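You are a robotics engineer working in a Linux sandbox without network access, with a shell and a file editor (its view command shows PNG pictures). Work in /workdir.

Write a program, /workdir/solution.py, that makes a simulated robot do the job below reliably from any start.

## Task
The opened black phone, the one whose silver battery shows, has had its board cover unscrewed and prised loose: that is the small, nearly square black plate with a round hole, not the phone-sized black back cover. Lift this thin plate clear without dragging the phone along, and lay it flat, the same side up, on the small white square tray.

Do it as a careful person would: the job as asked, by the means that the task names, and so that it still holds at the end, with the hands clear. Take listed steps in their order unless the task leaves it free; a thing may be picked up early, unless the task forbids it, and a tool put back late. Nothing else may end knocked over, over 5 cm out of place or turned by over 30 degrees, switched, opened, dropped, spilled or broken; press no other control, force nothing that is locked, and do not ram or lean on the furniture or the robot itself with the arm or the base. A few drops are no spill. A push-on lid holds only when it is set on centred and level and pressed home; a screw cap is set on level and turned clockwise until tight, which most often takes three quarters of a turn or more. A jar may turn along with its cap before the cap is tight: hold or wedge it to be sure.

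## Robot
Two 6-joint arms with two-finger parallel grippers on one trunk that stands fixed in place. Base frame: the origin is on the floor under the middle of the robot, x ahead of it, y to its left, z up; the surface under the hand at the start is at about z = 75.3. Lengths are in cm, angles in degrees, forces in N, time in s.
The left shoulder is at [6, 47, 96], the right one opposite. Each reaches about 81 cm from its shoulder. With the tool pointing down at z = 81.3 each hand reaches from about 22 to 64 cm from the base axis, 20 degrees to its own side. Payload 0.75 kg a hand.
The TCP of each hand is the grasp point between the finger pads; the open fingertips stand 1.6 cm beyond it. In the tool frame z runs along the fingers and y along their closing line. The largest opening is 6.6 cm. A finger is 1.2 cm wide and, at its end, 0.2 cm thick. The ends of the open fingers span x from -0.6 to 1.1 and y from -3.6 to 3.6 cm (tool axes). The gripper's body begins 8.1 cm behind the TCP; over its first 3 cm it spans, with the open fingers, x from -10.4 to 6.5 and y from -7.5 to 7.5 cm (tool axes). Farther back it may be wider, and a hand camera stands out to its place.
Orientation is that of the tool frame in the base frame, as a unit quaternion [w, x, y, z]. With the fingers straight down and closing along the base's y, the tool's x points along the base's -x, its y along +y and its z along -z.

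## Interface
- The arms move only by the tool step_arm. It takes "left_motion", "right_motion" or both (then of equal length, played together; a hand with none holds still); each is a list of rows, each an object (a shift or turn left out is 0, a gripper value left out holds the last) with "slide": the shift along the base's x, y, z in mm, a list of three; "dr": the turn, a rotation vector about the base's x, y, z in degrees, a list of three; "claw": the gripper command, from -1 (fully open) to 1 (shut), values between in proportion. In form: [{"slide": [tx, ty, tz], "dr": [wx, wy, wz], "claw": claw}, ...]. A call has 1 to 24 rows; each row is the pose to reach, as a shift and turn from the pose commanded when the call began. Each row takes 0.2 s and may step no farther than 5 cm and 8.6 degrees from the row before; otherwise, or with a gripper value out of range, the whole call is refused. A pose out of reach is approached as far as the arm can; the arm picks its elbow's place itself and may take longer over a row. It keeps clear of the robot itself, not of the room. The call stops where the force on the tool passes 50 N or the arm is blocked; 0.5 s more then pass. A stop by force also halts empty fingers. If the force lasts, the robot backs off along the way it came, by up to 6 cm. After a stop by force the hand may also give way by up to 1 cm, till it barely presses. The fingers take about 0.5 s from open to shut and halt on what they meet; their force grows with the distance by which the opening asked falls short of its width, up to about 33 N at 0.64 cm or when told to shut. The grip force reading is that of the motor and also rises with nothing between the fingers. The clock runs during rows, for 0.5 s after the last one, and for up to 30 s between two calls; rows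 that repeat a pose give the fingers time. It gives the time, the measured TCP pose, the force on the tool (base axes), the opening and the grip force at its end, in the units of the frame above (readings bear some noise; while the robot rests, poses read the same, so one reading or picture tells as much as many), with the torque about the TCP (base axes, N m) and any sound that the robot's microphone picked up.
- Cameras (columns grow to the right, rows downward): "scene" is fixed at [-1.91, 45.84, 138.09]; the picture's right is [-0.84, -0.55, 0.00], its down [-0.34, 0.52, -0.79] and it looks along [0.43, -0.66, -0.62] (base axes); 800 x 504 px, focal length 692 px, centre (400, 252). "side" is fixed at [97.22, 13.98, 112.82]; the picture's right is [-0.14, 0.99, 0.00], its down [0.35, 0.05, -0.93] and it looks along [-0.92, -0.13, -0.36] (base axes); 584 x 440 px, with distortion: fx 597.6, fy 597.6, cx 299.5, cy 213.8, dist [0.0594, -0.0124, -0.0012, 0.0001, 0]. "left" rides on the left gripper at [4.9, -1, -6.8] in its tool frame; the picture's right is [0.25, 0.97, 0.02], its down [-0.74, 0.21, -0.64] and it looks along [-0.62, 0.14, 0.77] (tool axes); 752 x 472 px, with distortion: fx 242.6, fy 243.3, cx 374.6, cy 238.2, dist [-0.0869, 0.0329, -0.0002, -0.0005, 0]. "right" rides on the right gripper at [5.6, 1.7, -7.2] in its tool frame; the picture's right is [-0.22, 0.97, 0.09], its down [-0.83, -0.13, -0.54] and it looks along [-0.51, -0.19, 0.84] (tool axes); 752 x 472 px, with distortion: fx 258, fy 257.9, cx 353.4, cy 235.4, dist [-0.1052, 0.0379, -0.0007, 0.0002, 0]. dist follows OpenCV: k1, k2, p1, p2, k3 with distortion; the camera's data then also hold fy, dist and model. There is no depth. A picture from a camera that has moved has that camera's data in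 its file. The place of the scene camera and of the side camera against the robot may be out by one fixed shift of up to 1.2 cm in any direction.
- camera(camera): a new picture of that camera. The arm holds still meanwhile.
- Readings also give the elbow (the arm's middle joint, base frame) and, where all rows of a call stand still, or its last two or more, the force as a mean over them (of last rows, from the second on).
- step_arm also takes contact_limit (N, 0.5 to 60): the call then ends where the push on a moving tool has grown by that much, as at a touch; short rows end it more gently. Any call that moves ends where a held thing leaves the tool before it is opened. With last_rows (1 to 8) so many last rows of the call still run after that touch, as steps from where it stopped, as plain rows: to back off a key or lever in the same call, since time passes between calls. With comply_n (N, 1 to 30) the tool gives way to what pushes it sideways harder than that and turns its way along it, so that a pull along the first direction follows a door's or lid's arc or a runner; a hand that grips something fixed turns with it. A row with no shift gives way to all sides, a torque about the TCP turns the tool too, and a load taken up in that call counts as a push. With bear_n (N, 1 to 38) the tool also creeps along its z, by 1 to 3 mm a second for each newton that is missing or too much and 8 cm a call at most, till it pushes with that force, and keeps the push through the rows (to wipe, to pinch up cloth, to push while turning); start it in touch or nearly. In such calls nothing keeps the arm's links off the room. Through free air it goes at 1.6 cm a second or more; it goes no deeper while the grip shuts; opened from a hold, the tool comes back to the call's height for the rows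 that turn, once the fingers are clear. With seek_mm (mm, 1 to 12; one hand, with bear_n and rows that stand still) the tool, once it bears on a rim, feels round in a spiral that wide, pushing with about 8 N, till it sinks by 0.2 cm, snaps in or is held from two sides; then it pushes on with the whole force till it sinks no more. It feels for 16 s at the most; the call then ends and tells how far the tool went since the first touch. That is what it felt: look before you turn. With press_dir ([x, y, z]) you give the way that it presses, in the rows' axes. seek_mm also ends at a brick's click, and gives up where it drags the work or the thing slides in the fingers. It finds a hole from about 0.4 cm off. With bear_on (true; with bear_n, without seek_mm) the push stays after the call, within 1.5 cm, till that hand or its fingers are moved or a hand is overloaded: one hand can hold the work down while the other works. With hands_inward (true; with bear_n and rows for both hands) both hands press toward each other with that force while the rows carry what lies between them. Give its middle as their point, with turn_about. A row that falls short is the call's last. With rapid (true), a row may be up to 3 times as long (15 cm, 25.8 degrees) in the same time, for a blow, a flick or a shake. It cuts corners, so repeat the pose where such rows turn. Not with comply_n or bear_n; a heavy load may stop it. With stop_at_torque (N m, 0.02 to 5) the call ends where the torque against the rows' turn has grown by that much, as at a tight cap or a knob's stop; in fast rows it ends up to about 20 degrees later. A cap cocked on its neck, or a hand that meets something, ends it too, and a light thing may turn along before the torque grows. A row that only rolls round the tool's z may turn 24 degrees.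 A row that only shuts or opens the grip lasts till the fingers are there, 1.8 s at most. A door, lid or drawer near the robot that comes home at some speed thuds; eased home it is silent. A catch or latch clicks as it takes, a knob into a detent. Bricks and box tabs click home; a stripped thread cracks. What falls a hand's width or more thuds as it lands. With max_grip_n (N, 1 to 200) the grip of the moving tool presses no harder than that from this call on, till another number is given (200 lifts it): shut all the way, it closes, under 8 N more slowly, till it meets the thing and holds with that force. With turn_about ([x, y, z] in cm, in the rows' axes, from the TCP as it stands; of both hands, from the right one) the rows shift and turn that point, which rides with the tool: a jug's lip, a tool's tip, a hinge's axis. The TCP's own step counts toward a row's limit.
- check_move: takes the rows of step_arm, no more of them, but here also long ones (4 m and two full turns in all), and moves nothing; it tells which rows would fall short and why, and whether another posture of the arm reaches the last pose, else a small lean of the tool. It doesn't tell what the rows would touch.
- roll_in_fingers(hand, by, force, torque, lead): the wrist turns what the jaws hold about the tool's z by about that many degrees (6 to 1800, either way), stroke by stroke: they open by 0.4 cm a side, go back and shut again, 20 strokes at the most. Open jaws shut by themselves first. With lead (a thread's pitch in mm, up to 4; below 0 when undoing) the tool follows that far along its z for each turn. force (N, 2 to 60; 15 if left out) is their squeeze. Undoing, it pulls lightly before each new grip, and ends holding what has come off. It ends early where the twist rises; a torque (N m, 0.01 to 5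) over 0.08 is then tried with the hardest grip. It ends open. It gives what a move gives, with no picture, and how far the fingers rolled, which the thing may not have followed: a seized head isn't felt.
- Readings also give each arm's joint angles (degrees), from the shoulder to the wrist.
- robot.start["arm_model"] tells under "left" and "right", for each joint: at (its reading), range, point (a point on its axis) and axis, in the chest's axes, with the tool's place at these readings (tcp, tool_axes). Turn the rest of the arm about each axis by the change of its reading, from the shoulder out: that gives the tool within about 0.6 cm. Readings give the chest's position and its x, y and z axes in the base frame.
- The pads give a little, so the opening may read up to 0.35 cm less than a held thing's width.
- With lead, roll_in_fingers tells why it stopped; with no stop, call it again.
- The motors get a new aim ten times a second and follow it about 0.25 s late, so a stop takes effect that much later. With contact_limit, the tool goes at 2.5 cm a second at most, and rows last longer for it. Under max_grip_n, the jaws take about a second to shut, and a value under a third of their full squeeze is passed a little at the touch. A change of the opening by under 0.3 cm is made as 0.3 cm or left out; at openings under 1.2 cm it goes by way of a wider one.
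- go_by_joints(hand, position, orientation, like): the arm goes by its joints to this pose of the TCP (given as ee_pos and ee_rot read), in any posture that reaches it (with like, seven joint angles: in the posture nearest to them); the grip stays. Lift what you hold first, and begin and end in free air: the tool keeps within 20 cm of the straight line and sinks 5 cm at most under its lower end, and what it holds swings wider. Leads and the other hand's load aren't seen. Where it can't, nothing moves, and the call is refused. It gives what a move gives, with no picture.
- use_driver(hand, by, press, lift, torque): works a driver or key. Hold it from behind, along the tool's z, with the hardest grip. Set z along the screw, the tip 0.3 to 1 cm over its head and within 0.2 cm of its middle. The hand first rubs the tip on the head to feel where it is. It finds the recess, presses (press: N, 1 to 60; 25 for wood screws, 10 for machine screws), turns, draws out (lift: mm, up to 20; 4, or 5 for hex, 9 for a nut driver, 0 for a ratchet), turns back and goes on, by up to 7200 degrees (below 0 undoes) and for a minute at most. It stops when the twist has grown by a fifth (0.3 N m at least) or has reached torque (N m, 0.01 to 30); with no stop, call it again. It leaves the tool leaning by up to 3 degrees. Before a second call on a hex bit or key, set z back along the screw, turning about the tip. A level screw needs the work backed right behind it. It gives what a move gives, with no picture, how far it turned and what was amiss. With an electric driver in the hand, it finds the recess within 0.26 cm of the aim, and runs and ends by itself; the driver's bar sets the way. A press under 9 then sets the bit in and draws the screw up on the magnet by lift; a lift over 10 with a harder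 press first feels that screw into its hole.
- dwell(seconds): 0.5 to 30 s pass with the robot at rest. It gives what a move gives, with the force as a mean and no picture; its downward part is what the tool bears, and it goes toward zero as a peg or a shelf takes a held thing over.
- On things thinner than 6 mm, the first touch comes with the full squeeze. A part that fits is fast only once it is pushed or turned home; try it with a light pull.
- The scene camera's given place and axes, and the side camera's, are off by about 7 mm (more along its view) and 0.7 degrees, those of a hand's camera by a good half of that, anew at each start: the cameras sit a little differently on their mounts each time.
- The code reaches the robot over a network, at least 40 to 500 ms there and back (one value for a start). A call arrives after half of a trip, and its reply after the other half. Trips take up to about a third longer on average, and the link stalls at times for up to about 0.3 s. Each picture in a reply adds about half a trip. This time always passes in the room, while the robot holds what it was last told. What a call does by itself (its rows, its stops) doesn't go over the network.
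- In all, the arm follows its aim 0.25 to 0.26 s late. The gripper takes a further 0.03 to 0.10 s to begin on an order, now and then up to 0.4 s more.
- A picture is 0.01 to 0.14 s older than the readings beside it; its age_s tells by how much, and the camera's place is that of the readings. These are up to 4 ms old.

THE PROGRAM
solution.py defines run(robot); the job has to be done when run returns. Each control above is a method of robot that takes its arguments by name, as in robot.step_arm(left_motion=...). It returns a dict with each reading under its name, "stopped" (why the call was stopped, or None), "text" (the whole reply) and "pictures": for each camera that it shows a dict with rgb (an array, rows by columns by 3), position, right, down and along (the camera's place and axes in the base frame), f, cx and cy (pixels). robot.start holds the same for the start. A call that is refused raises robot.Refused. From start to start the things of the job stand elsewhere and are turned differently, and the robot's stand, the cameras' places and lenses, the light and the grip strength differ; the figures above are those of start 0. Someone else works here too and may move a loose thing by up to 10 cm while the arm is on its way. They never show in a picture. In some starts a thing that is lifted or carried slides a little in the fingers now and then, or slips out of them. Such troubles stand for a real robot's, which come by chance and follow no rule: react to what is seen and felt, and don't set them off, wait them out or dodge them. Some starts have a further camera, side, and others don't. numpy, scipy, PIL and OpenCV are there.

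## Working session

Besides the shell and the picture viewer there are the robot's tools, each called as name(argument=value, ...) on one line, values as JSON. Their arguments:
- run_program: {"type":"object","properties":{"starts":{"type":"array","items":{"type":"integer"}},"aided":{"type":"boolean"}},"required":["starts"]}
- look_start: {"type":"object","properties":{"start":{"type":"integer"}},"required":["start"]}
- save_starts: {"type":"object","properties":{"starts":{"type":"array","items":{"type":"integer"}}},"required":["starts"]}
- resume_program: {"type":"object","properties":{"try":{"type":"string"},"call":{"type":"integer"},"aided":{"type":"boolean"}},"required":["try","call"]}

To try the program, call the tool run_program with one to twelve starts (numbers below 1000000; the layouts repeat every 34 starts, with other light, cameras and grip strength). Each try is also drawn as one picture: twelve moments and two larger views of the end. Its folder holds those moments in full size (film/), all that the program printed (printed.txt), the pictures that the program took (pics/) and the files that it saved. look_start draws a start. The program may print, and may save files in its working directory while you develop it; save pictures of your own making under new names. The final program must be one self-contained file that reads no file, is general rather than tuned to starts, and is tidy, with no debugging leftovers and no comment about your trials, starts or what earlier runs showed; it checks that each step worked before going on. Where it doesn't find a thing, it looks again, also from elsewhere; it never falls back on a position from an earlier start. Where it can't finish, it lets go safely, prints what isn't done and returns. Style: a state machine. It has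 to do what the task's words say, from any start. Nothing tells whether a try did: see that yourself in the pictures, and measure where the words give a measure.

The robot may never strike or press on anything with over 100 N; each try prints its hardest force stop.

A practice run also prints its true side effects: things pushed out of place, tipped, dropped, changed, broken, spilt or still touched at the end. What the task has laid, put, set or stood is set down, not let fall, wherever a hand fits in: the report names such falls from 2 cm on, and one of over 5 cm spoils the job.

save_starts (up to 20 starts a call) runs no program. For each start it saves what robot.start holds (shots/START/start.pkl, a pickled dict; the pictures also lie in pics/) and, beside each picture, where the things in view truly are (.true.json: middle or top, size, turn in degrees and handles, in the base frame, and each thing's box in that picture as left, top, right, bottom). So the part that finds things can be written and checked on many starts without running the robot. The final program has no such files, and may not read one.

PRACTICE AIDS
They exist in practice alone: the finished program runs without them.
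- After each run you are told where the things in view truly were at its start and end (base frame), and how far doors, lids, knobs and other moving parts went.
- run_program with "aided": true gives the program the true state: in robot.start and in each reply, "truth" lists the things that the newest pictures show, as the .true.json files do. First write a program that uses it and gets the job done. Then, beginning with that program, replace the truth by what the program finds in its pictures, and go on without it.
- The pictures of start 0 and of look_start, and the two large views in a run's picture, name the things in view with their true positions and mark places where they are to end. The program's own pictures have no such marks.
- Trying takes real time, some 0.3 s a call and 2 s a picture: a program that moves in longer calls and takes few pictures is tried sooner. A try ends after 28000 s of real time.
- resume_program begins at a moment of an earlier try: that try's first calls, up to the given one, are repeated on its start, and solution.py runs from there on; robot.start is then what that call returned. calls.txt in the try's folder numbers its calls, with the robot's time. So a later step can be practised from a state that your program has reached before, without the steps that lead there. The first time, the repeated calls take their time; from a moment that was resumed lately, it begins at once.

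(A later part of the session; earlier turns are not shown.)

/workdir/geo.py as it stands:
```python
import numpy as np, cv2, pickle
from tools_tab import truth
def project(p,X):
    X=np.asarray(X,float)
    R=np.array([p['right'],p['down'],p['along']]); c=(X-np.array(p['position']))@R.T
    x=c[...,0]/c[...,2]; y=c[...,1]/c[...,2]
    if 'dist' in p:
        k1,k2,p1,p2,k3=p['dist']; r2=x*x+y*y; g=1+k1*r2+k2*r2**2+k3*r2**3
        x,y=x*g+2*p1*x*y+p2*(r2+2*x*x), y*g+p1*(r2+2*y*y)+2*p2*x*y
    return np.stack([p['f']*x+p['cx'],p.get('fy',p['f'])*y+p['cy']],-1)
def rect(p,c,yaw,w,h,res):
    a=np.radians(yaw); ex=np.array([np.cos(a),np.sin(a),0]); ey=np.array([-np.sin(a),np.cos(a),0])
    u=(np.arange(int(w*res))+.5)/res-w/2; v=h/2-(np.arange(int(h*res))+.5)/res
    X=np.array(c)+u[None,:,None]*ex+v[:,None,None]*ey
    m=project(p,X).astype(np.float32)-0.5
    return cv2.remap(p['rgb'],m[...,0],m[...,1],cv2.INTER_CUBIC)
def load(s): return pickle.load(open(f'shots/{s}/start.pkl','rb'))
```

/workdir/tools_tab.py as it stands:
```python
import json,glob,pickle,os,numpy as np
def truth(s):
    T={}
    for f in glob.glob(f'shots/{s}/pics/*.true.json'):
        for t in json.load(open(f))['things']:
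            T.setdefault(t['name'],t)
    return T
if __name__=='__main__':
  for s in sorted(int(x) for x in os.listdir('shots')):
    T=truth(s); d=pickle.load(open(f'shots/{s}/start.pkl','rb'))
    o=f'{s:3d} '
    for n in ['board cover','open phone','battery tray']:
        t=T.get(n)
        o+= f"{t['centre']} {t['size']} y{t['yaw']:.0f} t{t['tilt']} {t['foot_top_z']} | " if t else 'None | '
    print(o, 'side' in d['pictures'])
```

run_program(starts=[1009,1010,1011,1012,1013,1014,1015,1016,1017,1018,1019,1020])

```text
start 1009: the program ran to its end; ended at 197 s after 140 calls; force stops 0; side effects: none; picture: runs/018_start1009/film.png
truly, at the start (base frame, cm): board cover middle [30.1, 2.0, 75.9], turned 83.0 degrees; battery tray middle [30.6, -31.0, 75.2], turned -49.0 degrees; open phone middle [34.3, 0.9, 75.4], turned 83.0 degrees; phone battery middle [35.5, 0.8, 75.7], turned 83.0 degrees; speaker cover middle [40.7, 0.2, 75.7], turned 83.0 degrees; screw dish middle [47.4, 0.7, 75.9], turned 61.0 degrees; phone middle [46.1, -39.2, 79.1], turned 156.0 degrees; phone middle [47.0, -39.8, 79.2], turned 155.0 degrees; phone middle [47.9, -40.0, 79.2], turned 156.0 degrees; phone middle [48.7, -40.6, 79.2], turned 156.0 degrees; phone frame middle [49.6, -40.9, 79.1], turned 155.0 degrees; phone middle [50.7, -41.0, 78.8], turned 155.0 degrees; phone middle [52.3, -41.6, 79.3], turned 156.0 degrees; glitter phone middle [58.2, -44.9, 83.5], turned 154.0 degrees; phone middle [51.9, -40.8, 78.7], turned 155.0 degrees; phone screen middle [52.8, -41.8, 79.0], turned 154.0 degrees
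truly, at the end (base frame, cm): board cover middle [30.9, -31.0, 75.5], turned 131.0 degrees; battery tray middle [30.9, -30.8, 75.2], turned -49.0 degrees; phone middle [46.1, -39.2, 79.1], turned 156.0 degrees; phone middle [47.0, -39.8, 79.2], turned 155.0 degrees; phone middle [47.9, -40.0, 79.2], turned 156.0 degrees; phone middle [48.7, -40.6, 79.2], turned 156.0 degrees; phone frame middle [49.6, -40.9, 79.1], turned 155.0 degrees; wrist strap middle [52.8, -22.2, 76.0], its own corners [[59.8, -24.3, 75.9], [60.1, -22.3, 75.9], [60.1, -22.3, 75.8], [59.8, -24.3, 75.8]], 54% lying open; phone middle [50.7, -41.0, 78.8], turned 155.0 degrees; phone middle [51.9, -40.8, 78.7], turned 155.0 degrees; phone middle [52.3, -41.6, 79.3], turned 156.0 degrees; wrist strap middle [54.1, -20.2, 75.9], its own corners [[60.0, -23.6, 75.5], [60.8, -21.6, 75.5], [60.8, -21.6, 75.3], [60.0, -23.6, 75.3]], 61% lying open; key tag middle [54.7, -23.1, 75.4], turned to -0.3 degrees (shut -85.0, open 85.0); phone screen middle [52.8, -41.8, 79.0], turned 154.0 degrees; phone middle [53.3, -42.3, 79.1], turned 154.0 degrees; bottle cap middle [52.5, 47.6, 88.7], turned 83.0 degrees
truly, parts that move: key tag turns from -85 (shut) to 85 (open) degrees: -0.3 at the start, -0.3 to -0.3 on the way, -0.3 at the end; speakers drawer slides from 0 (shut) to 90 (open) mm: 0 at the start, 0 to 0 on the way, 0 at the end; keys drawer slides from 0 (shut) to 90 (open) mm: -0 at the start, -0 to -0 on the way, -0 at the end; swivel cap turns from 0 (shut) to 360 (open) degrees: 0 at the start, 0 to 0 on the way, 0 at the end; batteries drawer slides from 0 (shut) to 90 (open) mm: 0 at the start, 0 to 0 on the way, 0 at the end; swabs drawer slides from 0 (shut) to 90 (open) mm: 0 at the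 start, 0 to 0 on the way, 0 at the end; boards drawer slides from 0 (shut) to 90 (open) mm: 0 at the start, 0 to 0 on the way, 0 at the end; cameras drawer slides from 0 (shut) to 90 (open) mm: 0 at the start, 0 to 0 on the way, 0 at the end
The step 'carry' was cut short: the plate isn't in the fingers
Done: the board cover lies flat on the tray.

start 1010: the program ran to its end; ended at 110 s after 87 calls; force stops 0; side effects: none; picture: runs/018_start1010/film.png
truly, at the start (base frame, cm): board cover middle [35.2, 6.7, 76.1], turned 85.0 degrees; battery tray middle [41.7, -10.1, 75.5], turned 105.0 degrees; phone middle [53.0, -31.4, 79.3], turned 132.0 degrees; phone middle [53.6, -32.2, 79.4], turned 132.0 degrees; wrist strap middle [58.6, -16.9, 76.2], its own corners [[65.7, -18.8, 76.1], [65.9, -16.8, 76.1], [65.9, -16.8, 76.0], [65.7, -18.8, 76.0]], 54% lying open; open phone middle [39.4, 5.8, 75.6], turned 85.0 degrees; phone battery middle [40.6, 5.7, 75.9], turned 85.0 degrees; phone middle [54.5, -32.7, 79.4], turned 132.0 degrees; wrist strap middle [59.9, -14.8, 76.1], its own corners [[65.8, -18.1, 75.7], [66.6, -16.1, 75.7], [66.6, -16.1, 75.5], [65.8, -18.1, 75.5]], 61% lying open; phone middle [55.1, -33.5, 79.4], turned 131.0 degrees; speaker cover middle [45.9, 5.2, 75.9], turned 85.0 degrees; key tag middle [60.4, -17.7, 75.6], turned to -0.3 degrees (shut -85.0, open 85.0); phone frame middle [56.0, -34.0, 79.6], turned 132.0 degrees; screw dish middle [51.5, 11.3, 76.1], turned 102.0 degrees; phone middle [58.5, -35.4, 79.5], turned 131.0 degrees; back cover middle [62.9, -5.3, 75.8], turned -146.0 degrees
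truly, at the end (base frame, cm): board cover middle [41.5, -10.3, 75.7], turned 105.0 degrees; battery tray middle [41.5, -10.2, 75.5], turned 105.0 degrees; speaker cover middle [45.8, 5.2, 75.9], turned 84.0 degrees; phone battery middle [40.5, 5.7, 75.9], turned 84.0 degrees; open phone middle [39.4, 5.9, 75.6], turned 84.0 degrees; wrist strap middle [58.6, -16.9, 76.2], its own corners [[65.7, -18.8, 76.1], [65.9, -16.8, 76.1], [65.9, -16.8, 76.0], [65.7, -18.8, 76.0]], 54% lying open; wrist strap middle [59.9, -14.8, 76.1], its own corners [[65.8, -18.1, 75.7], [66.6, -16.1, 75.7], [66.6, -16.1, 75.5], [65.8, -18.1, 75.5]], 61% lying open; back cover middle [62.9, -5.3, 75.8], turned -146.0 degrees; key tag middle [60.4, -17.7, 75.6], turned to -0.3 degrees (shut -85.0, open 85.0); screw dish middle [51.5, 11.3, 76.1], turned 102.0 degrees; phone middle [53.0, -31.4, 79.3], turned 132.0 degrees; phone middle [53.6, -32.2, 79.4], turned 132.0 degrees; phone middle [54.5, -32.7, 79.4], turned 132.0 degrees; phone middle [55.1, -33.5, 79.4], turned 131.0 degrees; phone frame middle [56.0, -34.0, 79.6], turned 132.0 degrees; phone middle [58.5, -35.4, 79.5], turned 131.0 degrees
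truly, parts that move: key tag turns from -85 (shut) to 85 (open) degrees: -0.3 at the start, -0.3 to -0.3 on the way, -0.3 at the end; swabs drawer slides from 0 (shut) to 90 (open) mm: 0 at the start, 0 to 0 on the way, 0 at the end; batteries drawer slides from 0 (shut) to 90 (open) mm: 0 at the start, 0 to 0 on the way, 0 at the end; cameras drawer slides from 0 (shut) to 90 (open) mm: 0 at the start, 0 to 0 on the way, 0 at the end; boards drawer slides from 0 (shut) to 90 (open) mm: 0 at the start, 0 to 0 on the way, 0 at the end
Done: the board cover lies flat on the tray.

start 1011: the program ran to its end; ended at 1139 s after 717 calls; force stops 0; side effects: none; picture: runs/018_start1011/film.png
truly, at the start (base frame, cm): board cover middle [44.9, 6.8, 75.5], turned 86.0 degrees; battery tray middle [35.6, -5.7, 74.8], turned 124.0 degrees; open phone middle [49.2, 6.0, 75.0], turned 86.0 degrees; phone battery middle [50.4, 5.9, 75.3], turned 86.0 degrees; speaker cover middle [55.7, 5.6, 75.3], turned 86.0 degrees; screw dish middle [64.0, 7.2, 75.4], turned 133.0 degrees; bottle cap middle [61.0, 49.3, 88.3], turned 138.0 degrees; long brush middle [71.9, 21.2, 75.3], turned -49.0 degrees; distilled water bottle middle [61.0, 49.3, 81.7], turned 138.0 degrees; phone middle [62.3, -30.5, 78.7], turned 123.0 degrees; phone middle [62.9, -31.3, 78.8], turned 123.0 degrees; phone middle [63.8, -31.7, 78.8], turned 123.0 degrees; phone middle [64.5, -32.5, 78.8], turned 123.0 degrees
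truly, at the end (base frame, cm): board cover middle [44.9, 6.8, 75.5], turned 86.0 degrees; battery tray middle [35.6, -5.7, 74.8], turned 124.0 degrees; phone middle [62.3, -30.5, 78.7], turned 123.0 degrees; phone middle [62.9, -31.3, 78.8], turned 123.0 degrees; tool pot middle [60.2, -65.8, 78.8], turned 52.0 degrees; phone middle [63.8, -31.7, 78.8], turned 123.0 degrees; phone middle [64.5, -32.5, 78.8], turned 123.0 degrees; swabs drawer middle [40.9, 76.5, 86.9], slid to -0.0 (shut 0.0, open 9.0); phone frame middle [65.4, -32.9, 78.8], turned 123.0 degrees
truly, parts that move: swabs drawer slides from 0 (shut) to 90 (open) mm: -0 at the start, -0 to -0 on the way, -0 at the end; batteries drawer slides from 0 (shut) to 90 (open) mm: 0 at the start, 0 to 0 on the way, 0 at the end; cameras drawer slides from 0 (shut) to 90 (open) mm: 0 at the start, 0 to 0 on the way, 0 at the end; boards drawer slides from 0 (shut) to 90 (open) mm: 0 at the start, 0 to 0 on the way, 0 at the end; keys drawer slides from 0 (shut) to 90 (open) mm: 0 at the start, 0 to 0 on the way, 0 at the end; key tag turns from -85 (shut) to 85 (open) degrees: -0.3 at the start, -0.3 to -0.3 on the way, -0.3 at the end; swivel cap turns from 0 (shut) to 360 (open) degrees: 0 at the start, 0 to 0 on the way, 0 at the end; swivel cap turns from 0 (shut) to 360 (open) degrees: -0 at the start, -0 to -0 on the way, -0 at the end
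Not done: the board cover isn't known to lie flat on the tray; the arms don't reach from the board cover to the tray.

start 1012: the program ran to its end; ended at 160 s after 152 calls; force stops 0; side effects: none; picture: runs/018_start1012/film.png
truly, at the start (base frame, cm): board cover middle [30.8, 8.0, 75.7], turned 95.0 degrees; battery tray middle [25.2, -12.2, 75.1], turned 137.0 degrees; speaker cover middle [41.6, 8.5, 75.6], turned 95.0 degrees; phone battery middle [36.3, 8.0, 75.5], turned 95.0 degrees; open phone middle [35.2, 7.9, 75.3], turned 95.0 degrees; screw dish middle [49.6, 13.6, 75.8], turned 84.0 degrees; phone middle [56.0, -25.5, 79.0], turned 134.0 degrees; phone middle [56.8, -26.1, 79.1], turned 134.0 degrees; phone middle [57.7, -26.4, 79.0], turned 134.0 degrees; phone middle [58.5, -27.0, 79.1], turned 134.0 degrees; phone frame middle [59.5, -27.4, 79.1], turned 134.0 degrees; phone middle [60.7, -27.6, 78.7], turned 134.0 degrees; phone middle [61.8, -27.4, 78.5], turned 134.0 degrees; phone middle [62.3, -28.3, 79.1], turned 134.0 degrees; phone screen middle [62.8, -28.4, 79.0], turned 132.0 degrees; phone middle [63.2, -29.0, 79.0], turned 134.0 degrees
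truly, at the end (base frame, cm): board cover middle [25.2, -12.2, 75.3], turned 136.0 degrees; battery tray middle [25.0, -12.3, 75.1], turned 136.0 degrees; bottle cap middle [42.4, 50.8, 88.6], turned 112.0 degrees; open phone middle [35.0, 7.9, 75.3], turned 95.0 degrees; phone battery middle [36.2, 8.0, 75.5], turned 95.0 degrees; speaker cover middle [41.4, 8.5, 75.6], turned 95.0 degrees; distilled water bottle middle [42.4, 50.8, 81.9], turned 112.0 degrees; wrist strap middle [58.1, -10.9, 75.9], its own corners [[65.5, -11.4, 75.8], [65.3, -9.4, 75.7], [65.3, -9.4, 75.6], [65.5, -11.4, 75.6]], 54% lying open; wrist strap middle [59.0, -8.6, 75.7], its own corners [[65.5, -10.7, 75.3], [65.9, -8.6, 75.3], [65.8, -8.6, 75.2], [65.5, -10.7, 75.2]], 61% lying open; screw dish middle [49.6, 13.6, 75.8], turned 84.0 degrees; phone middle [56.8, -26.1, 79.1], turned 134.0 degrees; key tag middle [60.1, -11.4, 75.2], turned to -0.3 degrees (shut -85.0, open 85.0); phone middle [57.7, -26.4, 79.0], turned 134.0 degrees; batteries drawer middle [27.6, 77.4, 87.2], slid to 0.0 (shut 0.0, open 9.0); back cover middle [60.2, 1.3, 75.4], turned -136.0 degrees; phone middle [58.5, -27.0, 79.1], turned 134.0 degrees
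truly, parts that move: key tag turns from -85 (shut) to 85 (open) degrees: -0.3 at the start, -0.3 to -0.3 on the way, -0.3 at the end; batteries drawer slides from 0 (shut) to 90 (open) mm: 0 at the start, 0 to 0 on the way, 0 at the end; start key slides from 0 (shut) to 2 (open) mm: -0 at the start, -0 to -0 on the way, -0 at the end; bath lid turns from 0 (shut) to 100 (open) degrees: -0 at the start, -0 to -0 on the way, -0 at the end; swabs drawer slides from 0 (shut) to 90 (open) mm: -0 at the start, -0 to -0 on the way, -0 at the end; swivel cap turns from 0 (shut) to 360 (open) degrees: 0 at the start, 0 to 0 on the way, 0 at the end; boards drawer slides from 0 (shut) to 90 (open) mm: 0 at the start, 0 to 0 on the way, 0 at the end
The step 'carry' was cut short: stopped in row 8 (right hand): the held thing left the tool; the commanded pose is now the measured one
Done: the board cover lies flat on the tray.

start 1013: the program ran to its end; ended at 231 s after 151 calls; force stops 0; side effects: none; picture: runs/018_start1013/film.png
truly, at the start (base frame, cm): board cover middle [29.5, 7.1, 75.5], turned 91.0 degrees; battery tray middle [35.5, -26.4, 74.8], turned 94.0 degrees; speaker cover middle [40.3, 6.8, 75.3], turned 91.0 degrees; phone battery middle [35.0, 6.7, 75.3], turned 91.0 degrees; open phone middle [33.8, 6.7, 75.0], turned 91.0 degrees; screw dish middle [51.4, 10.7, 75.4], turned 38.0 degrees; phone middle [52.7, -28.0, 78.8], turned 136.0 degrees; phone middle [52.0, -27.2, 78.7], turned 137.0 degrees; phone middle [53.6, -28.4, 78.8], turned 136.0 degrees; phone middle [54.3, -29.1, 78.8], turned 135.0 degrees; phone frame middle [55.2, -29.6, 78.9], turned 136.0 degrees; phone middle [56.3, -29.9, 78.4], turned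 136.0 degrees; phone middle [57.7, -30.9, 78.9], turned 136.0 degrees; phone middle [58.6, -31.7, 78.7], turned 136.0 degrees; phone screen middle [58.2, -31.1, 78.5], turned 135.0 degrees; phone middle [57.5, -30.0, 78.3], turned 136.0 degrees
truly, at the end (base frame, cm): board cover middle [35.8, -26.4, 75.1], turned 95.0 degrees; battery tray middle [35.6, -26.3, 74.8], turned 94.0 degrees; phone middle [52.0, -27.2, 78.7], turned 137.0 degrees; phone middle [52.7, -28.0, 78.8], turned 136.0 degrees; phone middle [53.6, -28.4, 78.8], turned 136.0 degrees; phone middle [54.3, -29.1, 78.8], turned 135.0 degrees; phone frame middle [55.2, -29.6, 78.9], turned 136.0 degrees; phone middle [56.3, -29.9, 78.4], turned 136.0 degrees; phone middle [57.5, -30.0, 78.3], turned 136.0 degrees; phone middle [57.7, -30.9, 78.9], turned 136.0 degrees; phone screen middle [58.2, -31.1, 78.5], turned 135.0 degrees; phone middle [58.6, -31.7, 78.7], turned 136.0 degrees; bottle cap middle [45.1, 55.5, 88.3], turned 91.0 degrees; wrist strap middle [55.5, -13.6, 75.6], its own corners [[62.8, -14.6, 75.5], [62.7, -12.6, 75.5], [62.7, -12.6, 75.3], [62.8, -14.6, 75.4]], 54% lying open; phone middle [60.4, -31.2, 78.8], turned 136.0 degrees; phone middle [60.4, -32.8, 78.8], turned 136.0 degrees
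truly, parts that move: key tag turns from -85 (shut) to 85 (open) degrees: -0.3 at the start, -0.3 to -0.3 on the way, -0.3 at the end; swivel cap turns from 0 (shut) to 360 (open) degrees: 0 at the start, 0 to 0 on the way, 0 at the end; batteries drawer slides from 0 (shut) to 90 (open) mm: 0 at the start, 0 to 0 on the way, 0 at the end
The step 'carry' was cut short: stopped in row 7 (right hand): the held thing left the tool; the commanded pose is now the measured one
Done: the board cover lies flat on the tray.

start 1014: the program ran to its end; ended at 166 s after 141 calls; force stops 0; side effects: none; picture: runs/018_start1014/film.png
truly, at the start (base frame, cm): board cover middle [29.5, 8.7, 74.8], turned 90.0 degrees; battery tray middle [25.1, -10.4, 74.2], turned -72.0 degrees; speaker cover middle [40.3, 8.2, 74.7], turned 90.0 degrees; phone battery middle [35.0, 8.2, 74.6], turned 90.0 degrees; open phone middle [33.8, 8.2, 74.4], turned 90.0 degrees; screw dish middle [49.0, 16.8, 74.8], turned 107.0 degrees; phone middle [47.9, -32.1, 78.1], turned 156.0 degrees; phone middle [48.8, -32.6, 78.2], turned 156.0 degrees; phone middle [49.8, -32.6, 78.1], turned 155.0 degrees; wrist strap middle [54.8, -12.7, 75.0], its own corners [[62.1, -14.0, 74.9], [62.1, -12.0, 74.8], [62.1, -12.0, 74.7], [62.1, -14.0, 74.7]], 54% lying open; phone middle [50.7, -33.0, 78.2], turned 153.0 degrees; phone frame middle [51.6, -33.1, 78.2], turned 155.0 degrees; wrist strap middle [55.9, -10.5, 74.8], its own corners [[62.2, -13.3, 74.4], [62.7, -11.2, 74.4], [62.7, -11.3, 74.3], [62.2, -13.3, 74.3]], 61% lying open; phone middle [52.8, -33.0, 77.8], turned 155.0 degrees; swivel cap middle [59.2, 18.7, 74.9], turned to 0.0 degrees (shut 0.0, open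 360.0); key tag middle [56.8, -13.4, 74.3], turned to -0.3 degrees (shut -85.0, open 85.0)
truly, at the end (base frame, cm): board cover middle [25.3, -10.1, 74.4], turned 168.0 degrees; battery tray middle [25.1, -10.4, 74.2], turned -73.0 degrees; open phone middle [33.8, 8.2, 74.4], turned 90.0 degrees; phone battery middle [35.0, 8.2, 74.6], turned 90.0 degrees; bottle cap middle [46.1, 53.7, 87.7], turned 134.0 degrees; speaker cover middle [40.3, 8.2, 74.7], turned 90.0 degrees; distilled water bottle middle [46.1, 53.7, 81.0], turned 134.0 degrees; wrist strap middle [54.8, -12.7, 75.0], its own corners [[62.1, -14.0, 74.9], [62.1, -12.0, 74.8], [62.1, -12.0, 74.7], [62.1, -14.0, 74.7]], 54% lying open; wrist strap middle [55.9, -10.5, 74.8], its own corners [[62.2, -13.3, 74.4], [62.7, -11.2, 74.4], [62.7, -11.3, 74.3], [62.2, -13.3, 74.3]], 61% lying open; key tag middle [56.8, -13.4, 74.3], turned to -0.3 degrees (shut -85.0, open 85.0); back cover middle [58.1, -0.8, 74.5], turned -141.0 degrees; screw dish middle [49.0, 16.8, 74.8], turned 107.0 degrees; phone middle [47.9, -32.1, 78.1], turned 156.0 degrees; phone middle [48.8, -32.6, 78.2], turned 156.0 degrees; phone middle [49.8, -32.6, 78.1], turned 155.0 degrees; phone middle [50.7, -33.0, 78.2], turned 153.0 degrees
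truly, parts that move: swivel cap turns from 0 (shut) to 360 (open) degrees: 0 at the start, 0 to 0 on the way, 0 at the end; key tag turns from -85 (shut) to 85 (open) degrees: -0.3 at the start, -0.3 to -0.3 on the way, -0.3 at the end; batteries drawer slides from 0 (shut) to 90 (open) mm: 0 at the start, 0 to 0 on the way, 0 at the end
Done: the board cover lies flat on the tray.

start 1015: the program ran to its end; ended at 124 s after 94 calls; force stops 0; side effects: none; picture: runs/018_start1015/film.png
truly, at the start (base frame, cm): board cover middle [33.1, 5.6, 75.4], turned 87.0 degrees; battery tray middle [24.4, -9.5, 74.8], turned -100.0 degrees; phone middle [52.4, -30.9, 78.7], turned 127.0 degrees; phone middle [53.1, -31.7, 78.8], turned 127.0 degrees; phone middle [54.1, -32.1, 78.7], turned 127.0 degrees; phone middle [54.7, -32.9, 78.8], turned 127.0 degrees; phone frame middle [55.6, -33.4, 78.6], turned 127.0 degrees; phone middle [56.8, -33.8, 78.4], turned 127.0 degrees; phone middle [58.0, -33.9, 78.2], turned 127.0 degrees; phone middle [58.2, -34.8, 78.8], turned 127.0 degrees; wrist strap middle [57.4, -17.0, 75.6], its own corners [[64.5, -18.7, 75.5], [64.7, -16.7, 75.4], [64.7, -16.7, 75.3], [64.5, -18.7, 75.3]], 54% lying open; phone middle [59.1, -35.7, 78.7], turned 127.0 degrees; phone battery middle [38.6, 4.8, 75.2], turned 87.0 degrees; open phone middle [37.4, 4.9, 75.0], turned 87.0 degrees; phone middle [61.0, -35.2, 78.7], turned 127.0 degrees; wrist strap middle [58.6, -14.9, 75.4], its own corners [[64.7, -18.0, 75.0], [65.4, -16.0, 75.0], [65.3, -16.0, 74.9], [64.7, -18.0, 74.9]], 61% lying open
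truly, at the end (base frame, cm): board cover middle [24.3, -9.8, 75.0], turned 41.0 degrees; battery tray middle [24.4, -9.5, 74.8], turned -100.0 degrees; open phone middle [37.3, 4.8, 75.0], turned 87.0 degrees; phone battery middle [38.5, 4.7, 75.2], turned 87.0 degrees; speaker cover middle [43.8, 4.4, 75.3], turned 87.0 degrees; screw dish middle [49.9, 5.2, 75.4], turned 86.0 degrees; wrist strap middle [57.4, -17.0, 75.6], its own corners [[64.5, -18.7, 75.5], [64.7, -16.7, 75.4], [64.7, -16.7, 75.3], [64.5, -18.7, 75.3]], 54% lying open; wrist strap middle [58.6, -14.9, 75.4], its own corners [[64.7, -18.0, 75.0], [65.4, -16.0, 75.0], [65.3, -16.0, 74.9], [64.7, -18.0, 74.9]], 61% lying open; phone middle [54.1, -32.1, 78.7], turned 127.0 degrees; phone middle [54.7, -32.9, 78.8], turned 127.0 degrees; phone frame middle [55.6, -33.4, 78.6], turned 127.0 degrees; back cover middle [61.3, -5.3, 75.1], turned -144.0 degrees; phone middle [56.8, -33.8, 78.4], turned 127.0 degrees; glitter phone middle [63.7, -39.4, 83.1], turned 143.0 degrees; phone middle [58.2, -34.8, 78.8], turned 127.0 degrees; phone middle [59.1, -35.7, 78.7], turned 127.0 degrees
truly, parts that move: key tag turns from -85 (shut) to 85 (open) degrees: -0.3 at the start, -0.3 to -0.3 on the way, -0.3 at the end
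Done: the board cover lies flat on the tray.

start 1016: the program ran to its end; ended at 139 s after 87 calls; force stops 0; side effects: none; picture: runs/018_start1016/film.png
truly, at the start (base frame, cm): board cover middle [37.6, 5.4, 76.4], turned 89.0 degrees; battery tray middle [29.3, -7.2, 75.7], turned 147.0 degrees; open phone middle [41.9, 4.8, 75.9], turned 89.0 degrees; phone battery middle [43.1, 4.8, 76.2], turned 89.0 degrees; phone middle [55.5, -33.2, 79.6], turned 145.0 degrees; phone middle [56.4, -33.8, 79.7], turned 145.0 degrees; phone middle [57.4, -34.0, 79.7], turned 145.0 degrees; speaker cover middle [48.4, 4.7, 76.2], turned 89.0 degrees; phone middle [58.3, -34.5, 79.7], turned 145.0 degrees; phone frame middle [59.3, -34.8, 79.6], turned 145.0 degrees; phone middle [60.5, -34.8, 79.3], turned 145.0 degrees; phone middle [61.7, -34.6, 79.2], turned 145.0 degrees; phone middle [62.2, -35.4, 79.8], turned 145.0 degrees; phone middle [63.3, -36.0, 79.6], turned 145.0 degrees; phone middle [64.9, -35.0, 79.7], turned 145.0 degrees; wrist strap middle [62.7, -16.3, 76.5], its own corners [[69.9, -17.7, 76.4], [70.0, -15.7, 76.4], [70.0, -15.7, 76.3], [69.9, -17.7, 76.3]], 54% lying open
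truly, at the end (base frame, cm): board cover middle [29.3, -7.0, 76.0], turned 147.0 degrees; battery tray middle [29.3, -7.1, 75.7], turned 147.0 degrees; open phone middle [41.8, 4.8, 75.9], turned 89.0 degrees; phone battery middle [43.0, 4.8, 76.2], turned 89.0 degrees; speaker cover middle [48.3, 4.7, 76.2], turned 89.0 degrees; bottle cap middle [60.1, 48.3, 89.2], turned 104.0 degrees; screw dish middle [60.0, 7.5, 76.4], turned 147.0 degrees; batteries drawer middle [41.9, 74.7, 87.8], slid to 0.0 (shut 0.0, open 9.0); wrist strap middle [62.7, -16.3, 76.5], its own corners [[69.9, -17.7, 76.4], [70.0, -15.7, 76.4], [70.0, -15.7, 76.3], [69.9, -17.7, 76.3]], 54% lying open; cameras drawer middle [30.3, 74.9, 82.6], slid to 0.0 (shut 0.0, open 9.0); distilled water bottle middle [60.1, 48.3, 82.6], turned 104.0 degrees; wrist strap middle [63.8, -14.1, 76.4], its own corners [[70.0, -17.0, 76.0], [70.6, -14.9, 76.0], [70.6, -14.9, 75.8], [70.0, -17.0, 75.8]], 61% lying open; boards drawer middle [41.9, 74.7, 82.6], slid to 0.0 (shut 0.0, open 9.0); back cover middle [66.1, -4.4, 76.1], turned -142.0 degrees; key tag middle [64.6, -17.0, 75.9], turned to -0.3 degrees (shut -85.0, open 85.0); phone middle [55.5, -33.2, 79.6], turned 145.0 degrees
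truly, parts that move: batteries drawer slides from 0 (shut) to 90 (open) mm: 0 at the start, 0 to 0 on the way, 0 at the end; key tag turns from -85 (shut) to 85 (open) degrees: -0.3 at the start, -0.3 to -0.3 on the way, -0.3 at the end; cameras drawer slides from 0 (shut) to 90 (open) mm: 0 at the start, 0 to 0 on the way, 0 at the end; boards drawer slides from 0 (shut) to 90 (open) mm: 0 at the start, 0 to 0 on the way, 0 at the end; swivel cap turns from 0 (shut) to 360 (open) degrees: 0 at the start, 0 to 0 on the way, 0 at the end
Done: the board cover lies flat on the tray.

start 1017: the program ran to its end; ended at 296 s after 241 calls; force stops 0; side effects: none; picture: runs/018_start1017/film.png
truly, at the start (base frame, cm): board cover middle [46.9, 8.3, 76.6], turned 86.0 degrees; battery tray middle [44.4, -12.5, 76.0], turned 45.0 degrees; open phone middle [51.2, 7.5, 76.1], turned 86.0 degrees; phone battery middle [52.4, 7.5, 76.4], turned 86.0 degrees; phone middle [66.9, -28.7, 79.9], turned 130.0 degrees; phone middle [67.8, -29.1, 79.9], turned 130.0 degrees; phone middle [68.4, -29.9, 79.9], turned 130.0 degrees; phone frame middle [69.3, -30.3, 79.9], turned 130.0 degrees; speaker cover middle [57.7, 7.1, 76.5], turned 86.0 degrees; wrist strap middle [71.0, -14.5, 76.7], its own corners [[78.1, -16.2, 76.6], [78.3, -14.3, 76.6], [78.3, -14.3, 76.5], [78.1, -16.2, 76.5]], 54% lying open; phone middle [71.9, -31.7, 80.0], turned 130.0 degrees; wrist strap middle [72.2, -12.4, 76.6], its own corners [[78.3, -15.6, 76.2], [79.0, -13.5, 76.2], [79.0, -13.5, 76.0], [78.3, -15.6, 76.0]], 61% lying open; key tag middle [72.9, -15.4, 76.1], turned to -0.3 degrees (shut -85.0, open 85.0); phone middle [72.7, -32.6, 79.8], turned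 130.0 degrees; screw dish middle [65.4, 12.4, 76.6], turned 103.0 degrees; phone middle [74.6, -32.1, 79.9], turned 130.0 degrees
truly, at the end (base frame, cm): board cover middle [44.4, -12.6, 76.2], turned 65.0 degrees; battery tray middle [44.4, -12.5, 76.0], turned 45.0 degrees; open phone middle [51.1, 7.6, 76.1], turned 86.0 degrees; phone battery middle [52.2, 7.5, 76.4], turned 86.0 degrees; speaker cover middle [57.5, 7.1, 76.5], turned 86.0 degrees; wrist strap middle [71.0, -14.5, 76.7], its own corners [[78.1, -16.2, 76.6], [78.3, -14.3, 76.6], [78.3, -14.3, 76.5], [78.1, -16.2, 76.5]], 54% lying open; wrist strap middle [72.2, -12.4, 76.6], its own corners [[78.3, -15.6, 76.2], [79.0, -13.5, 76.2], [79.0, -13.5, 76.0], [78.3, -15.6, 76.0]], 61% lying open; phone middle [66.9, -28.7, 79.9], turned 130.0 degrees; phone middle [67.8, -29.1, 79.9], turned 130.0 degrees; key tag middle [72.9, -15.4, 76.1], turned to -0.3 degrees (shut -85.0, open 85.0); phone middle [68.4, -29.9, 79.9], turned 130.0 degrees; phone frame middle [69.3, -30.3, 79.9], turned 130.0 degrees; back cover middle [74.9, -2.8, 76.3], turned -145.0 degrees; screw dish middle [65.4, 12.4, 76.6], turned 103.0 degrees; phone middle [71.6, -30.8, 79.4], turned 130.0 degrees; phone middle [71.9, -31.7, 80.0], turned 130.0 degrees
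truly, parts that move: key tag turns from -85 (shut) to 85 (open) degrees: -0.3 at the start, -0.3 to -0.3 on the way, -0.3 at the end; chain link turns from -85 (shut) to 85 (open) degrees: 0.1 at the start, -0 to 0.1 on the way, -0 at the end; chain link turns from -85 (shut) to 85 (open) degrees: 0.1 at the start, 0.1 to 0.1 on the way, 0.1 at the end; chain link turns from -85 (shut) to 85 (open) degrees: 0 at the start, 0 to 0 on the way, 0 at the end; chain link turns from -85 (shut) to 85 (open) degrees: -0 at the start, -0 to -0 on the way, -0 at the end; chain link turns from -85 (shut) to 85 (open) degrees: 0.1 at the start, 0.1 to 0.1 on the way, 0.1 at the end
The step 'carry' was cut short: stopped in row 8 (right hand): the held thing left the tool; the commanded pose is now the measured one
Done: the board cover lies flat on the tray.

start 1018: the program ran to its end; ended at 115 s after 75 calls; force stops 0; side effects: none; picture: runs/018_start1018/film.png
truly, at the start (base frame, cm): board cover middle [33.3, 4.0, 75.3], turned 89.0 degrees; battery tray middle [29.8, -8.3, 74.7], turned -2.0 degrees; phone middle [54.7, -34.5, 78.7], turned 140.0 degrees; wrist strap middle [58.2, -17.9, 75.5], its own corners [[65.4, -19.3, 75.4], [65.4, -17.3, 75.3], [65.4, -17.3, 75.2], [65.4, -19.3, 75.2]], 54% lying open; open phone middle [37.5, 3.4, 74.9], turned 89.0 degrees; phone battery middle [38.7, 3.4, 75.1], turned 89.0 degrees; phone middle [55.6, -34.8, 78.6], turned 139.0 degrees; wrist strap middle [59.3, -15.7, 75.3], its own corners [[65.5, -18.6, 74.9], [66.1, -16.6, 74.9], [66.1, -16.6, 74.8], [65.5, -18.6, 74.8]], 61% lying open; phone middle [56.3, -35.6, 78.7], turned 130.0 degrees; speaker cover middle [44.0, 3.2,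 75.2], turned 89.0 degrees; key tag middle [60.1, -18.6, 74.8], turned to -0.3 degrees (shut -85.0, open 85.0); phone frame middle [57.2, -36.0, 78.6], turned 129.0 degrees; phone middle [58.3, -36.3, 78.3], turned 138.0 degrees; phone middle [59.5, -36.3, 78.1], turned 138.0 degrees; screw dish middle [50.2, 3.5, 75.3], turned 75.0 degrees; phone middle [59.8, -37.2, 78.7], turned 137.0 degrees
truly, at the end (base frame, cm): board cover middle [31.4, -3.3, 75.1], turned 142.0 degrees; battery tray middle [29.8, -8.3, 74.7], turned -2.0 degrees; open phone middle [37.4, 3.5, 74.9], turned 89.0 degrees; phone battery middle [38.6, 3.4, 75.1], turned 89.0 degrees; speaker cover middle [43.9, 3.3, 75.2], turned 89.0 degrees; screw dish middle [50.2, 3.5, 75.3], turned 75.0 degrees; bottle cap middle [45.6, 53.2, 88.2], turned 141.0 degrees; distilled water bottle middle [45.6, 53.2, 81.5], turned 141.0 degrees; back cover middle [61.7, -6.1, 75.0], turned -143.0 degrees; batteries drawer middle [38.1, 73.3, 86.8], slid to 0.0 (shut 0.0, open 9.0); wrist strap middle [59.3, -15.7, 75.3], its own corners [[65.5, -18.6, 74.9], [66.1, -16.6, 74.9], [66.1, -16.6, 74.8], [65.5, -18.6, 74.8]], 61% lying open; wrist strap middle [58.2, -17.9, 75.5], its own corners [[65.4, -19.3, 75.4], [65.4, -17.3, 75.3], [65.4, -17.3, 75.2], [65.4, -19.3, 75.2]], 54% lying open; swabs drawer middle [26.5, 73.6, 86.8], slid to 0.0 (shut 0.0, open 9.0); key tag middle [60.1, -18.6, 74.8], turned to -0.3 degrees (shut -85.0, open 85.0); boards drawer middle [38.1, 73.3, 81.6], slid to 0.0 (shut 0.0, open 9.0); cameras drawer middle [26.5, 73.6, 81.6], slid to 0.0 (shut 0.0, open 9.0)
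truly, parts that move: key tag turns from -85 (shut) to 85 (open) degrees: -0.3 at the start, -0.3 to -0.3 on the way, -0.3 at the end; batteries drawer slides from 0 (shut) to 90 (open) mm: 0 at the start, 0 to 0 on the way, 0 at the end; swabs drawer slides from 0 (shut) to 90 (open) mm: 0 at the start, 0 to 0 on the way, 0 at the end; boards drawer slides from 0 (shut) to 90 (open) mm: 0 at the start, 0 to 0 on the way, 0 at the end; cameras drawer slides from 0 (shut) to 90 (open) mm: 0 at the start, 0 to 0 on the way, 0 at the end
Not done: the board cover isn't known to lie flat on the tray; the arms don't reach from the board cover to the tray.

start 1019: the program ran to its end; ended at 90 s after 74 calls; force stops 0; side effects: none; picture: runs/018_start1019/film.png
truly, at the start (base frame, cm): board cover middle [41.7, 9.0, 75.5], turned 86.0 degrees; battery tray middle [32.8, -9.6, 74.8], turned -143.0 degrees; open phone middle [46.0, 8.2, 75.0], turned 86.0 degrees; phone battery middle [47.2, 8.1, 75.3], turned 86.0 degrees; phone middle [61.0, -28.8, 78.8], turned 125.0 degrees; phone middle [61.9, -29.4, 78.8], turned 125.0 degrees; speaker cover middle [52.5, 7.7, 75.3], turned 86.0 degrees; phone middle [62.4, -30.2, 78.8], turned 125.0 degrees; phone frame middle [63.3, -30.8, 78.8], turned 125.0 degrees; wrist strap middle [65.6, -14.1, 75.6], its own corners [[72.7, -15.9, 75.5], [72.9, -13.9, 75.5], [72.9, -13.9, 75.4], [72.7, -15.9, 75.4]], 54% lying open; wrist strap middle [66.8, -12.0, 75.5], its own corners [[72.8, -15.2, 75.1], [73.6, -13.2, 75.1], [73.5, -13.2, 74.9], [72.8, -15.2, 74.9]], 61% lying open; key tag middle [67.5, -14.9, 75.0], turned to -0.3 degrees (shut -85.0, open 85.0); phone middle [65.7, -32.5,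 78.9], turned 125.0 degrees; screw dish middle [59.9, 8.3, 75.4], turned 81.0 degrees; phone middle [66.4, -33.6, 78.7], turned 125.0 degrees; phone middle [68.3, -33.3, 78.8], turned 125.0 degrees
truly, at the end (base frame, cm): board cover middle [33.0, -9.3, 75.1], turned 78.0 degrees; battery tray middle [32.8, -9.6, 74.8], turned -143.0 degrees; open phone middle [45.9, 8.1, 75.0], turned 86.0 degrees; phone battery middle [47.1, 8.0, 75.3], turned 86.0 degrees; speaker cover middle [52.3, 7.6, 75.3], turned 86.0 degrees; phone middle [61.9, -29.4, 78.8], turned 125.0 degrees; wrist strap middle [65.6, -14.1, 75.6], its own corners [[72.7, -15.9, 75.5], [72.9, -13.9, 75.5], [72.9, -13.9, 75.4], [72.7, -15.9, 75.4]], 54% lying open; tool pot middle [54.2, -58.0, 79.2], turned 84.0 degrees; phone middle [62.4, -30.2, 78.8], turned 125.0 degrees; wrist strap middle [66.8, -12.0, 75.5], its own corners [[72.8, -15.2, 75.1], [73.6, -13.2, 75.1], [73.5, -13.2, 74.9], [72.8, -15.2, 74.9]], 61% lying open; screw dish middle [59.9, 8.3, 75.4], turned 81.0 degrees; phone frame middle [63.3, -30.8, 78.8], turned 125.0 degrees; phone middle [64.4, -31.4, 78.4], turned 125.0 degrees; phone middle [65.5, -31.6, 78.3], turned 125.0 degrees; phone middle [65.7, -32.5, 78.9], turned 125.0 degrees; phone screen middle [66.1, -32.9, 78.6], turned 124.0 degrees
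truly, parts that move: key tag turns from -85 (shut) to 85 (open) degrees: -0.3 at the start, -0.3 to -0.3 on the way, -0.3 at the end
The step 'carry' was cut short: stopped in row 6 (left hand): the held thing left the tool; the commanded pose is now the measured one
Done: the board cover lies flat on the tray.

start 1020: the program ran to its end; ended at 153 s after 99 calls; force stops 0; side effects: none; picture: runs/018_start1020/film.png
truly, at the start (base frame, cm): board cover middle [38.5, 6.4, 76.1], turned 88.0 degrees; battery tray middle [42.5, -6.8, 75.4], turned 11.0 degrees; open phone middle [42.8, 5.7, 75.6], turned 88.0 degrees; phone battery middle [44.0, 5.7, 75.9], turned 88.0 degrees; speaker cover middle [49.3, 5.4, 75.9], turned 88.0 degrees; screw dish middle [56.1, 7.5, 76.1], turned 110.0 degrees; phone middle [54.4, -39.2, 79.3], turned 165.0 degrees; phone middle [55.4, -39.2, 79.4], turned 165.0 degrees; phone middle [56.3, -38.8, 79.3], turned 162.0 degrees; wrist strap middle [63.1, -15.9, 76.2], its own corners [[70.3, -17.5, 76.1], [70.4, -15.5, 76.1], [70.4, -15.5, 75.9], [70.3, -17.5, 75.9]], 54% lying open; phone middle [57.3, -38.9, 79.4], turned 156.0 degrees; phone frame middle [58.2, -38.5, 79.4], turned 156.0 degrees; wrist strap middle [64.3, -13.8, 76.0], its own corners [[70.4, -16.8, 75.6], [71.1, -14.7, 75.6], [71.0, -14.7, 75.5], [70.4, -16.8, 75.5]], 61% lying open; phone middle [59.2, -38.0, 79.0], turned 162.0 degrees; phone middle [60.1, -37.2, 78.8], turned 162.0 degrees; key tag middle [65.0, -16.7, 75.5], turned to -0.3 degrees (shut -85.0, open 85.0)
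truly, at the end (base frame, cm): board cover middle [42.6, -6.7, 75.7], turned 71.0 degrees; battery tray middle [42.6, -6.8, 75.4], turned 11.0 degrees; phone battery middle [44.0, 5.7, 75.9], turned 88.0 degrees; speaker cover middle [49.3, 5.5, 75.9], turned 88.0 degrees; open phone middle [42.8, 5.8, 75.6], turned 88.0 degrees; screw dish middle [56.1, 7.5, 76.1], turned 110.0 degrees; wrist strap middle [63.1, -15.9, 76.2], its own corners [[70.3, -17.5, 76.1], [70.4, -15.5, 76.1], [70.4, -15.5, 75.9], [70.3, -17.5, 75.9]], 54% lying open; wrist strap middle [64.3, -13.8, 76.0], its own corners [[70.4, -16.8, 75.6], [71.1, -14.7, 75.6], [71.0, -14.7, 75.5], [70.4, -16.8, 75.5]], 61% lying open; back cover middle [66.8, -4.1, 75.8], turned -143.0 degrees; distilled water bottle middle [52.4, 55.4, 82.3], turned 96.0 degrees; black screwdriver middle [73.9, 7.2, 76.1], turned -62.0 degrees; swivel cap middle [70.5, 13.6, 76.1], turned to 0.0 degrees (shut 0.0, open 360.0); swabs drawer middle [32.9, 76.1, 87.5], slid to -0.0 (shut 0.0, open 9.0); batteries drawer middle [44.5, 75.6, 87.5], slid to 0.0 (shut 0.0, open 9.0); phone middle [54.4, -39.2, 79.3], turned 165.0 degrees; phone middle [56.3, -38.8, 79.3], turned 162.0 degrees
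truly, parts that move: key tag turns from -85 (shut) to 85 (open) degrees: -0.3 at the start, -0.3 to -0.3 on the way, -0.3 at the end; swivel cap turns from 0 (shut) to 360 (open) degrees: 0 at the start, 0 to 0 on the way, 0 at the end; batteries drawer slides from 0 (shut) to 90 (open) mm: 0 at the start, 0 to 0 on the way, 0 at the end; swabs drawer slides from 0 (shut) to 90 (open) mm: -0 at the start, -0 to -0 on the way, -0 at the end; cameras drawer slides from 0 (shut) to 90 (open) mm: 0 at the start, 0 to 0 on the way, 0 at the end; boards drawer slides from 0 (shut) to 90 (open) mm: 0 at the start, 0 to 0 on the way, 0 at the end
Done: the board cover lies flat on the tray.
```

View /workdir/runs/018_start1011/film.png

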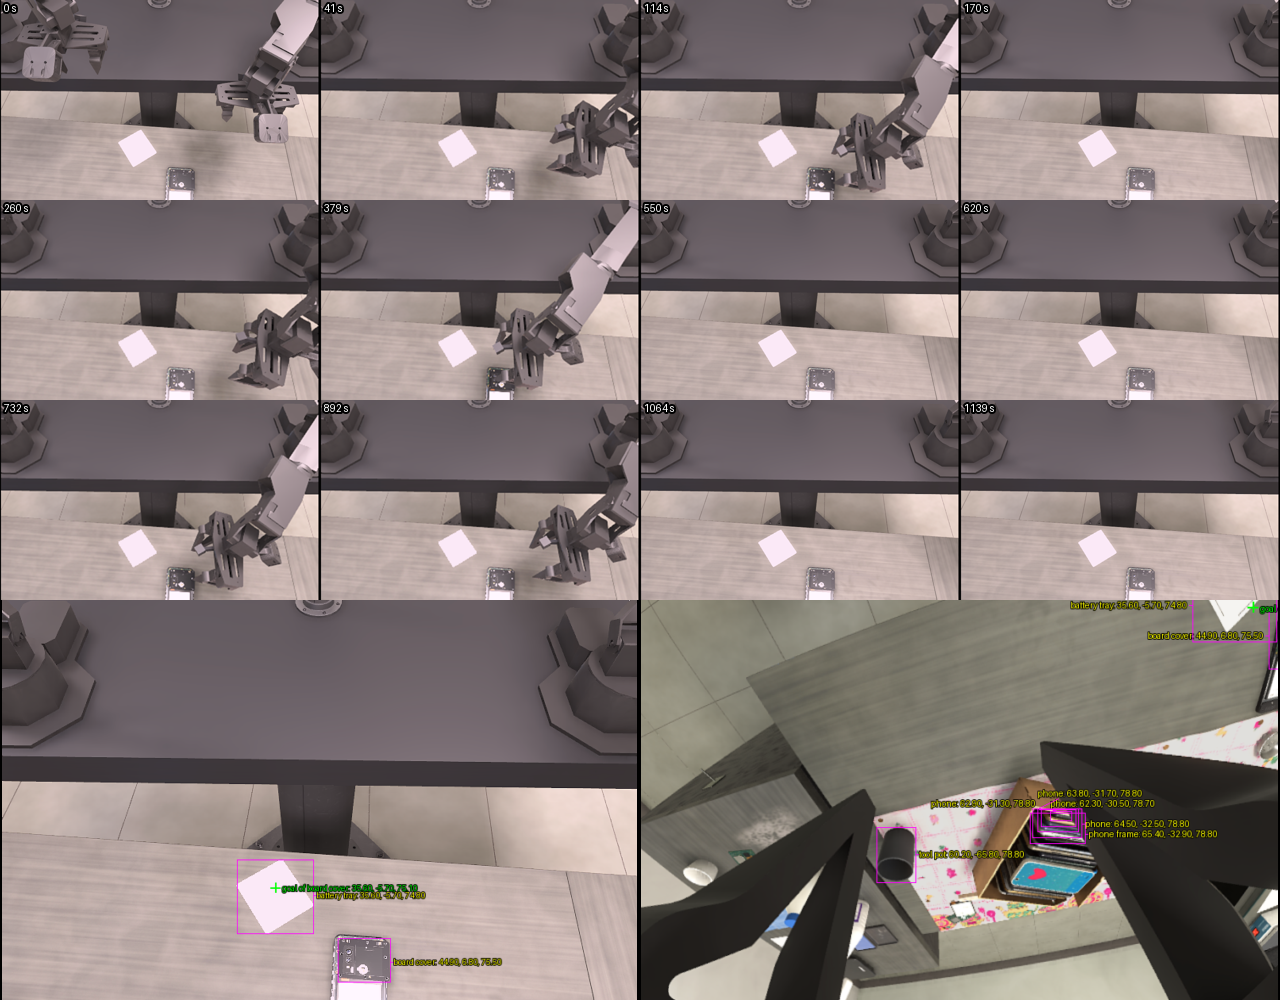

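View /workdir/runs/018_start1018/film.png

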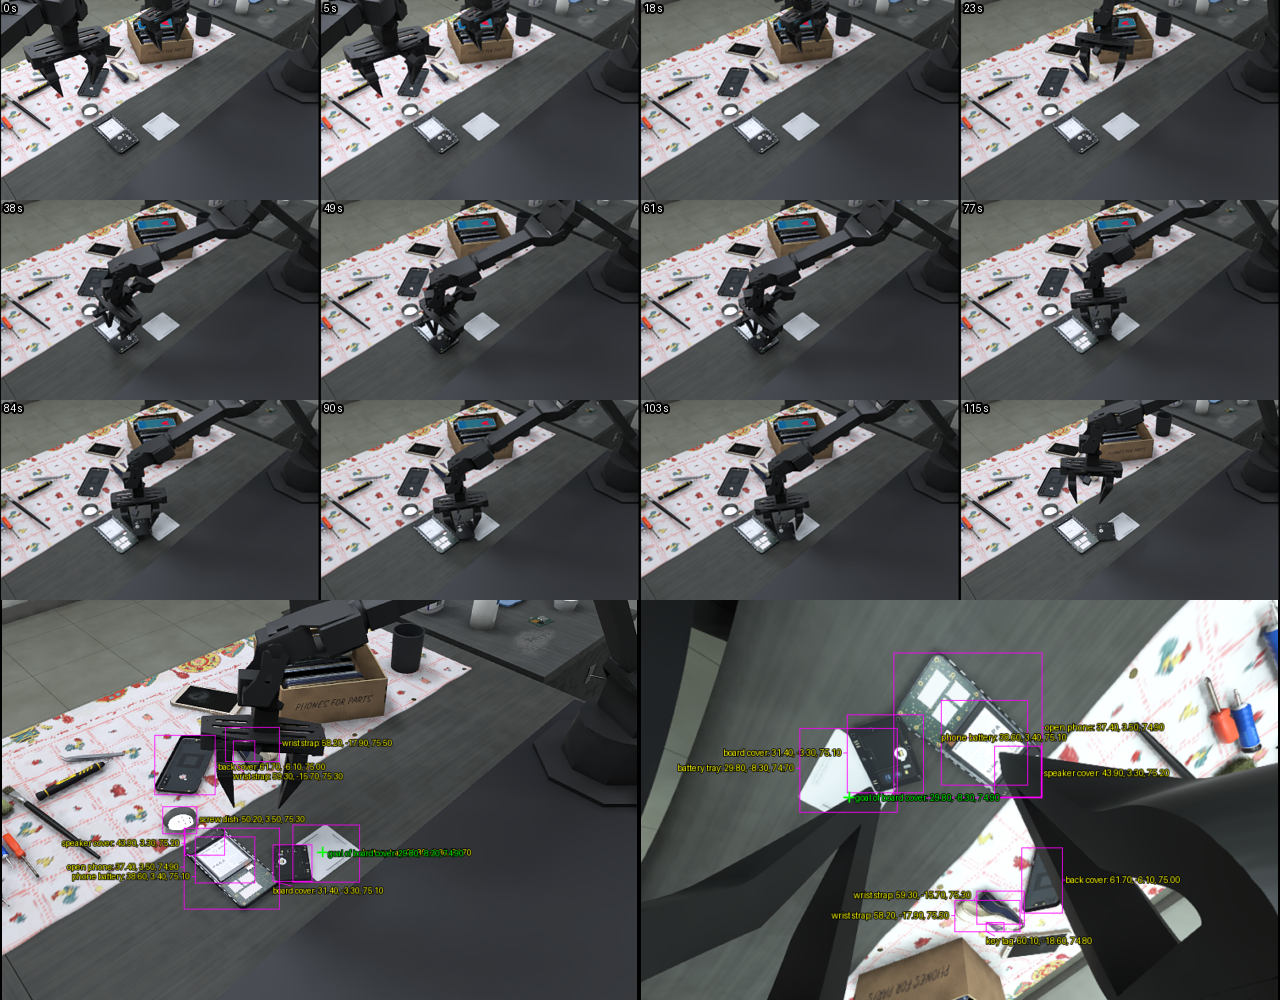

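```bash
cd /workdir && ls runs/018_start1011/pics | grep png | head -24 | tr '\n' ' '; ls runs/018_start1011/pics | grep -c png; ls runs/018_start1018/pics | grep png | tr '\n' ' '; cat sheet.py; grep -n "def " geo.py
```

```text
000_left.png 000_right.png 000_scene.png 000_side.png 001_scene.png 015_scene.png 016_side.png 027_left.png 043_left.png 057_left.png 061_left.png 073_scene.png 084_left.png 099_left.png 114_left.png 117_left.png 129_scene.png 138_left.png 153_left.png 169_left.png 172_left.png 183_scene.png 192_left.png 207_left.png 89
000_left.png 000_right.png 000_scene.png 000_side.png 001_scene.png 017_right.png 021_right.png 023_right.png 025_right.png 028_right.png 030_right.png 032_right.png 035_right.png 037_right.png 039_right.png 051_right.png 052_right.png 055_right.png 057_right.png 060_right.png 061_scene.png 062_side.png import cv2,numpy as np,sys,glob
def sheet(files,cols=2,crop=None,sc=1.0,out='v/r.png',gamma=.7):
    ims=[]
    for f in files:
        im=cv2.resize(cv2.imread(f),(752,472))
        if crop: im=im[crop[1]:crop[3],crop[0]:crop[2]]
        im=cv2.resize(im,None,fx=sc,fy=sc,interpolation=cv2.INTER_CUBIC if sc>1 else cv2.INTER_AREA);im=((im/255)**gamma*255).astype(np.uint8)
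        cv2.putText(im,f.split('/')[1]+' '+f.split('/')[-1][:-4],(4,14),0,.45,(0,255,255),1);ims.append(im)
    while len(ims)%cols: ims.append(0*ims[0])
    cv2.imwrite(out,np.vstack([np.hstack(ims[i:i+cols]) for i in range(0,len(ims),cols)]))
def pics(run,cam='right'): return sorted(glob.glob(f'runs/{run}/pics/*_{cam}.png'))
3:def project(p,X):
11:def rect(p,c,yaw,w,h,res):
17:def load(s): return pickle.load(open(f'shots/{s}/start.pkl','rb'))
```

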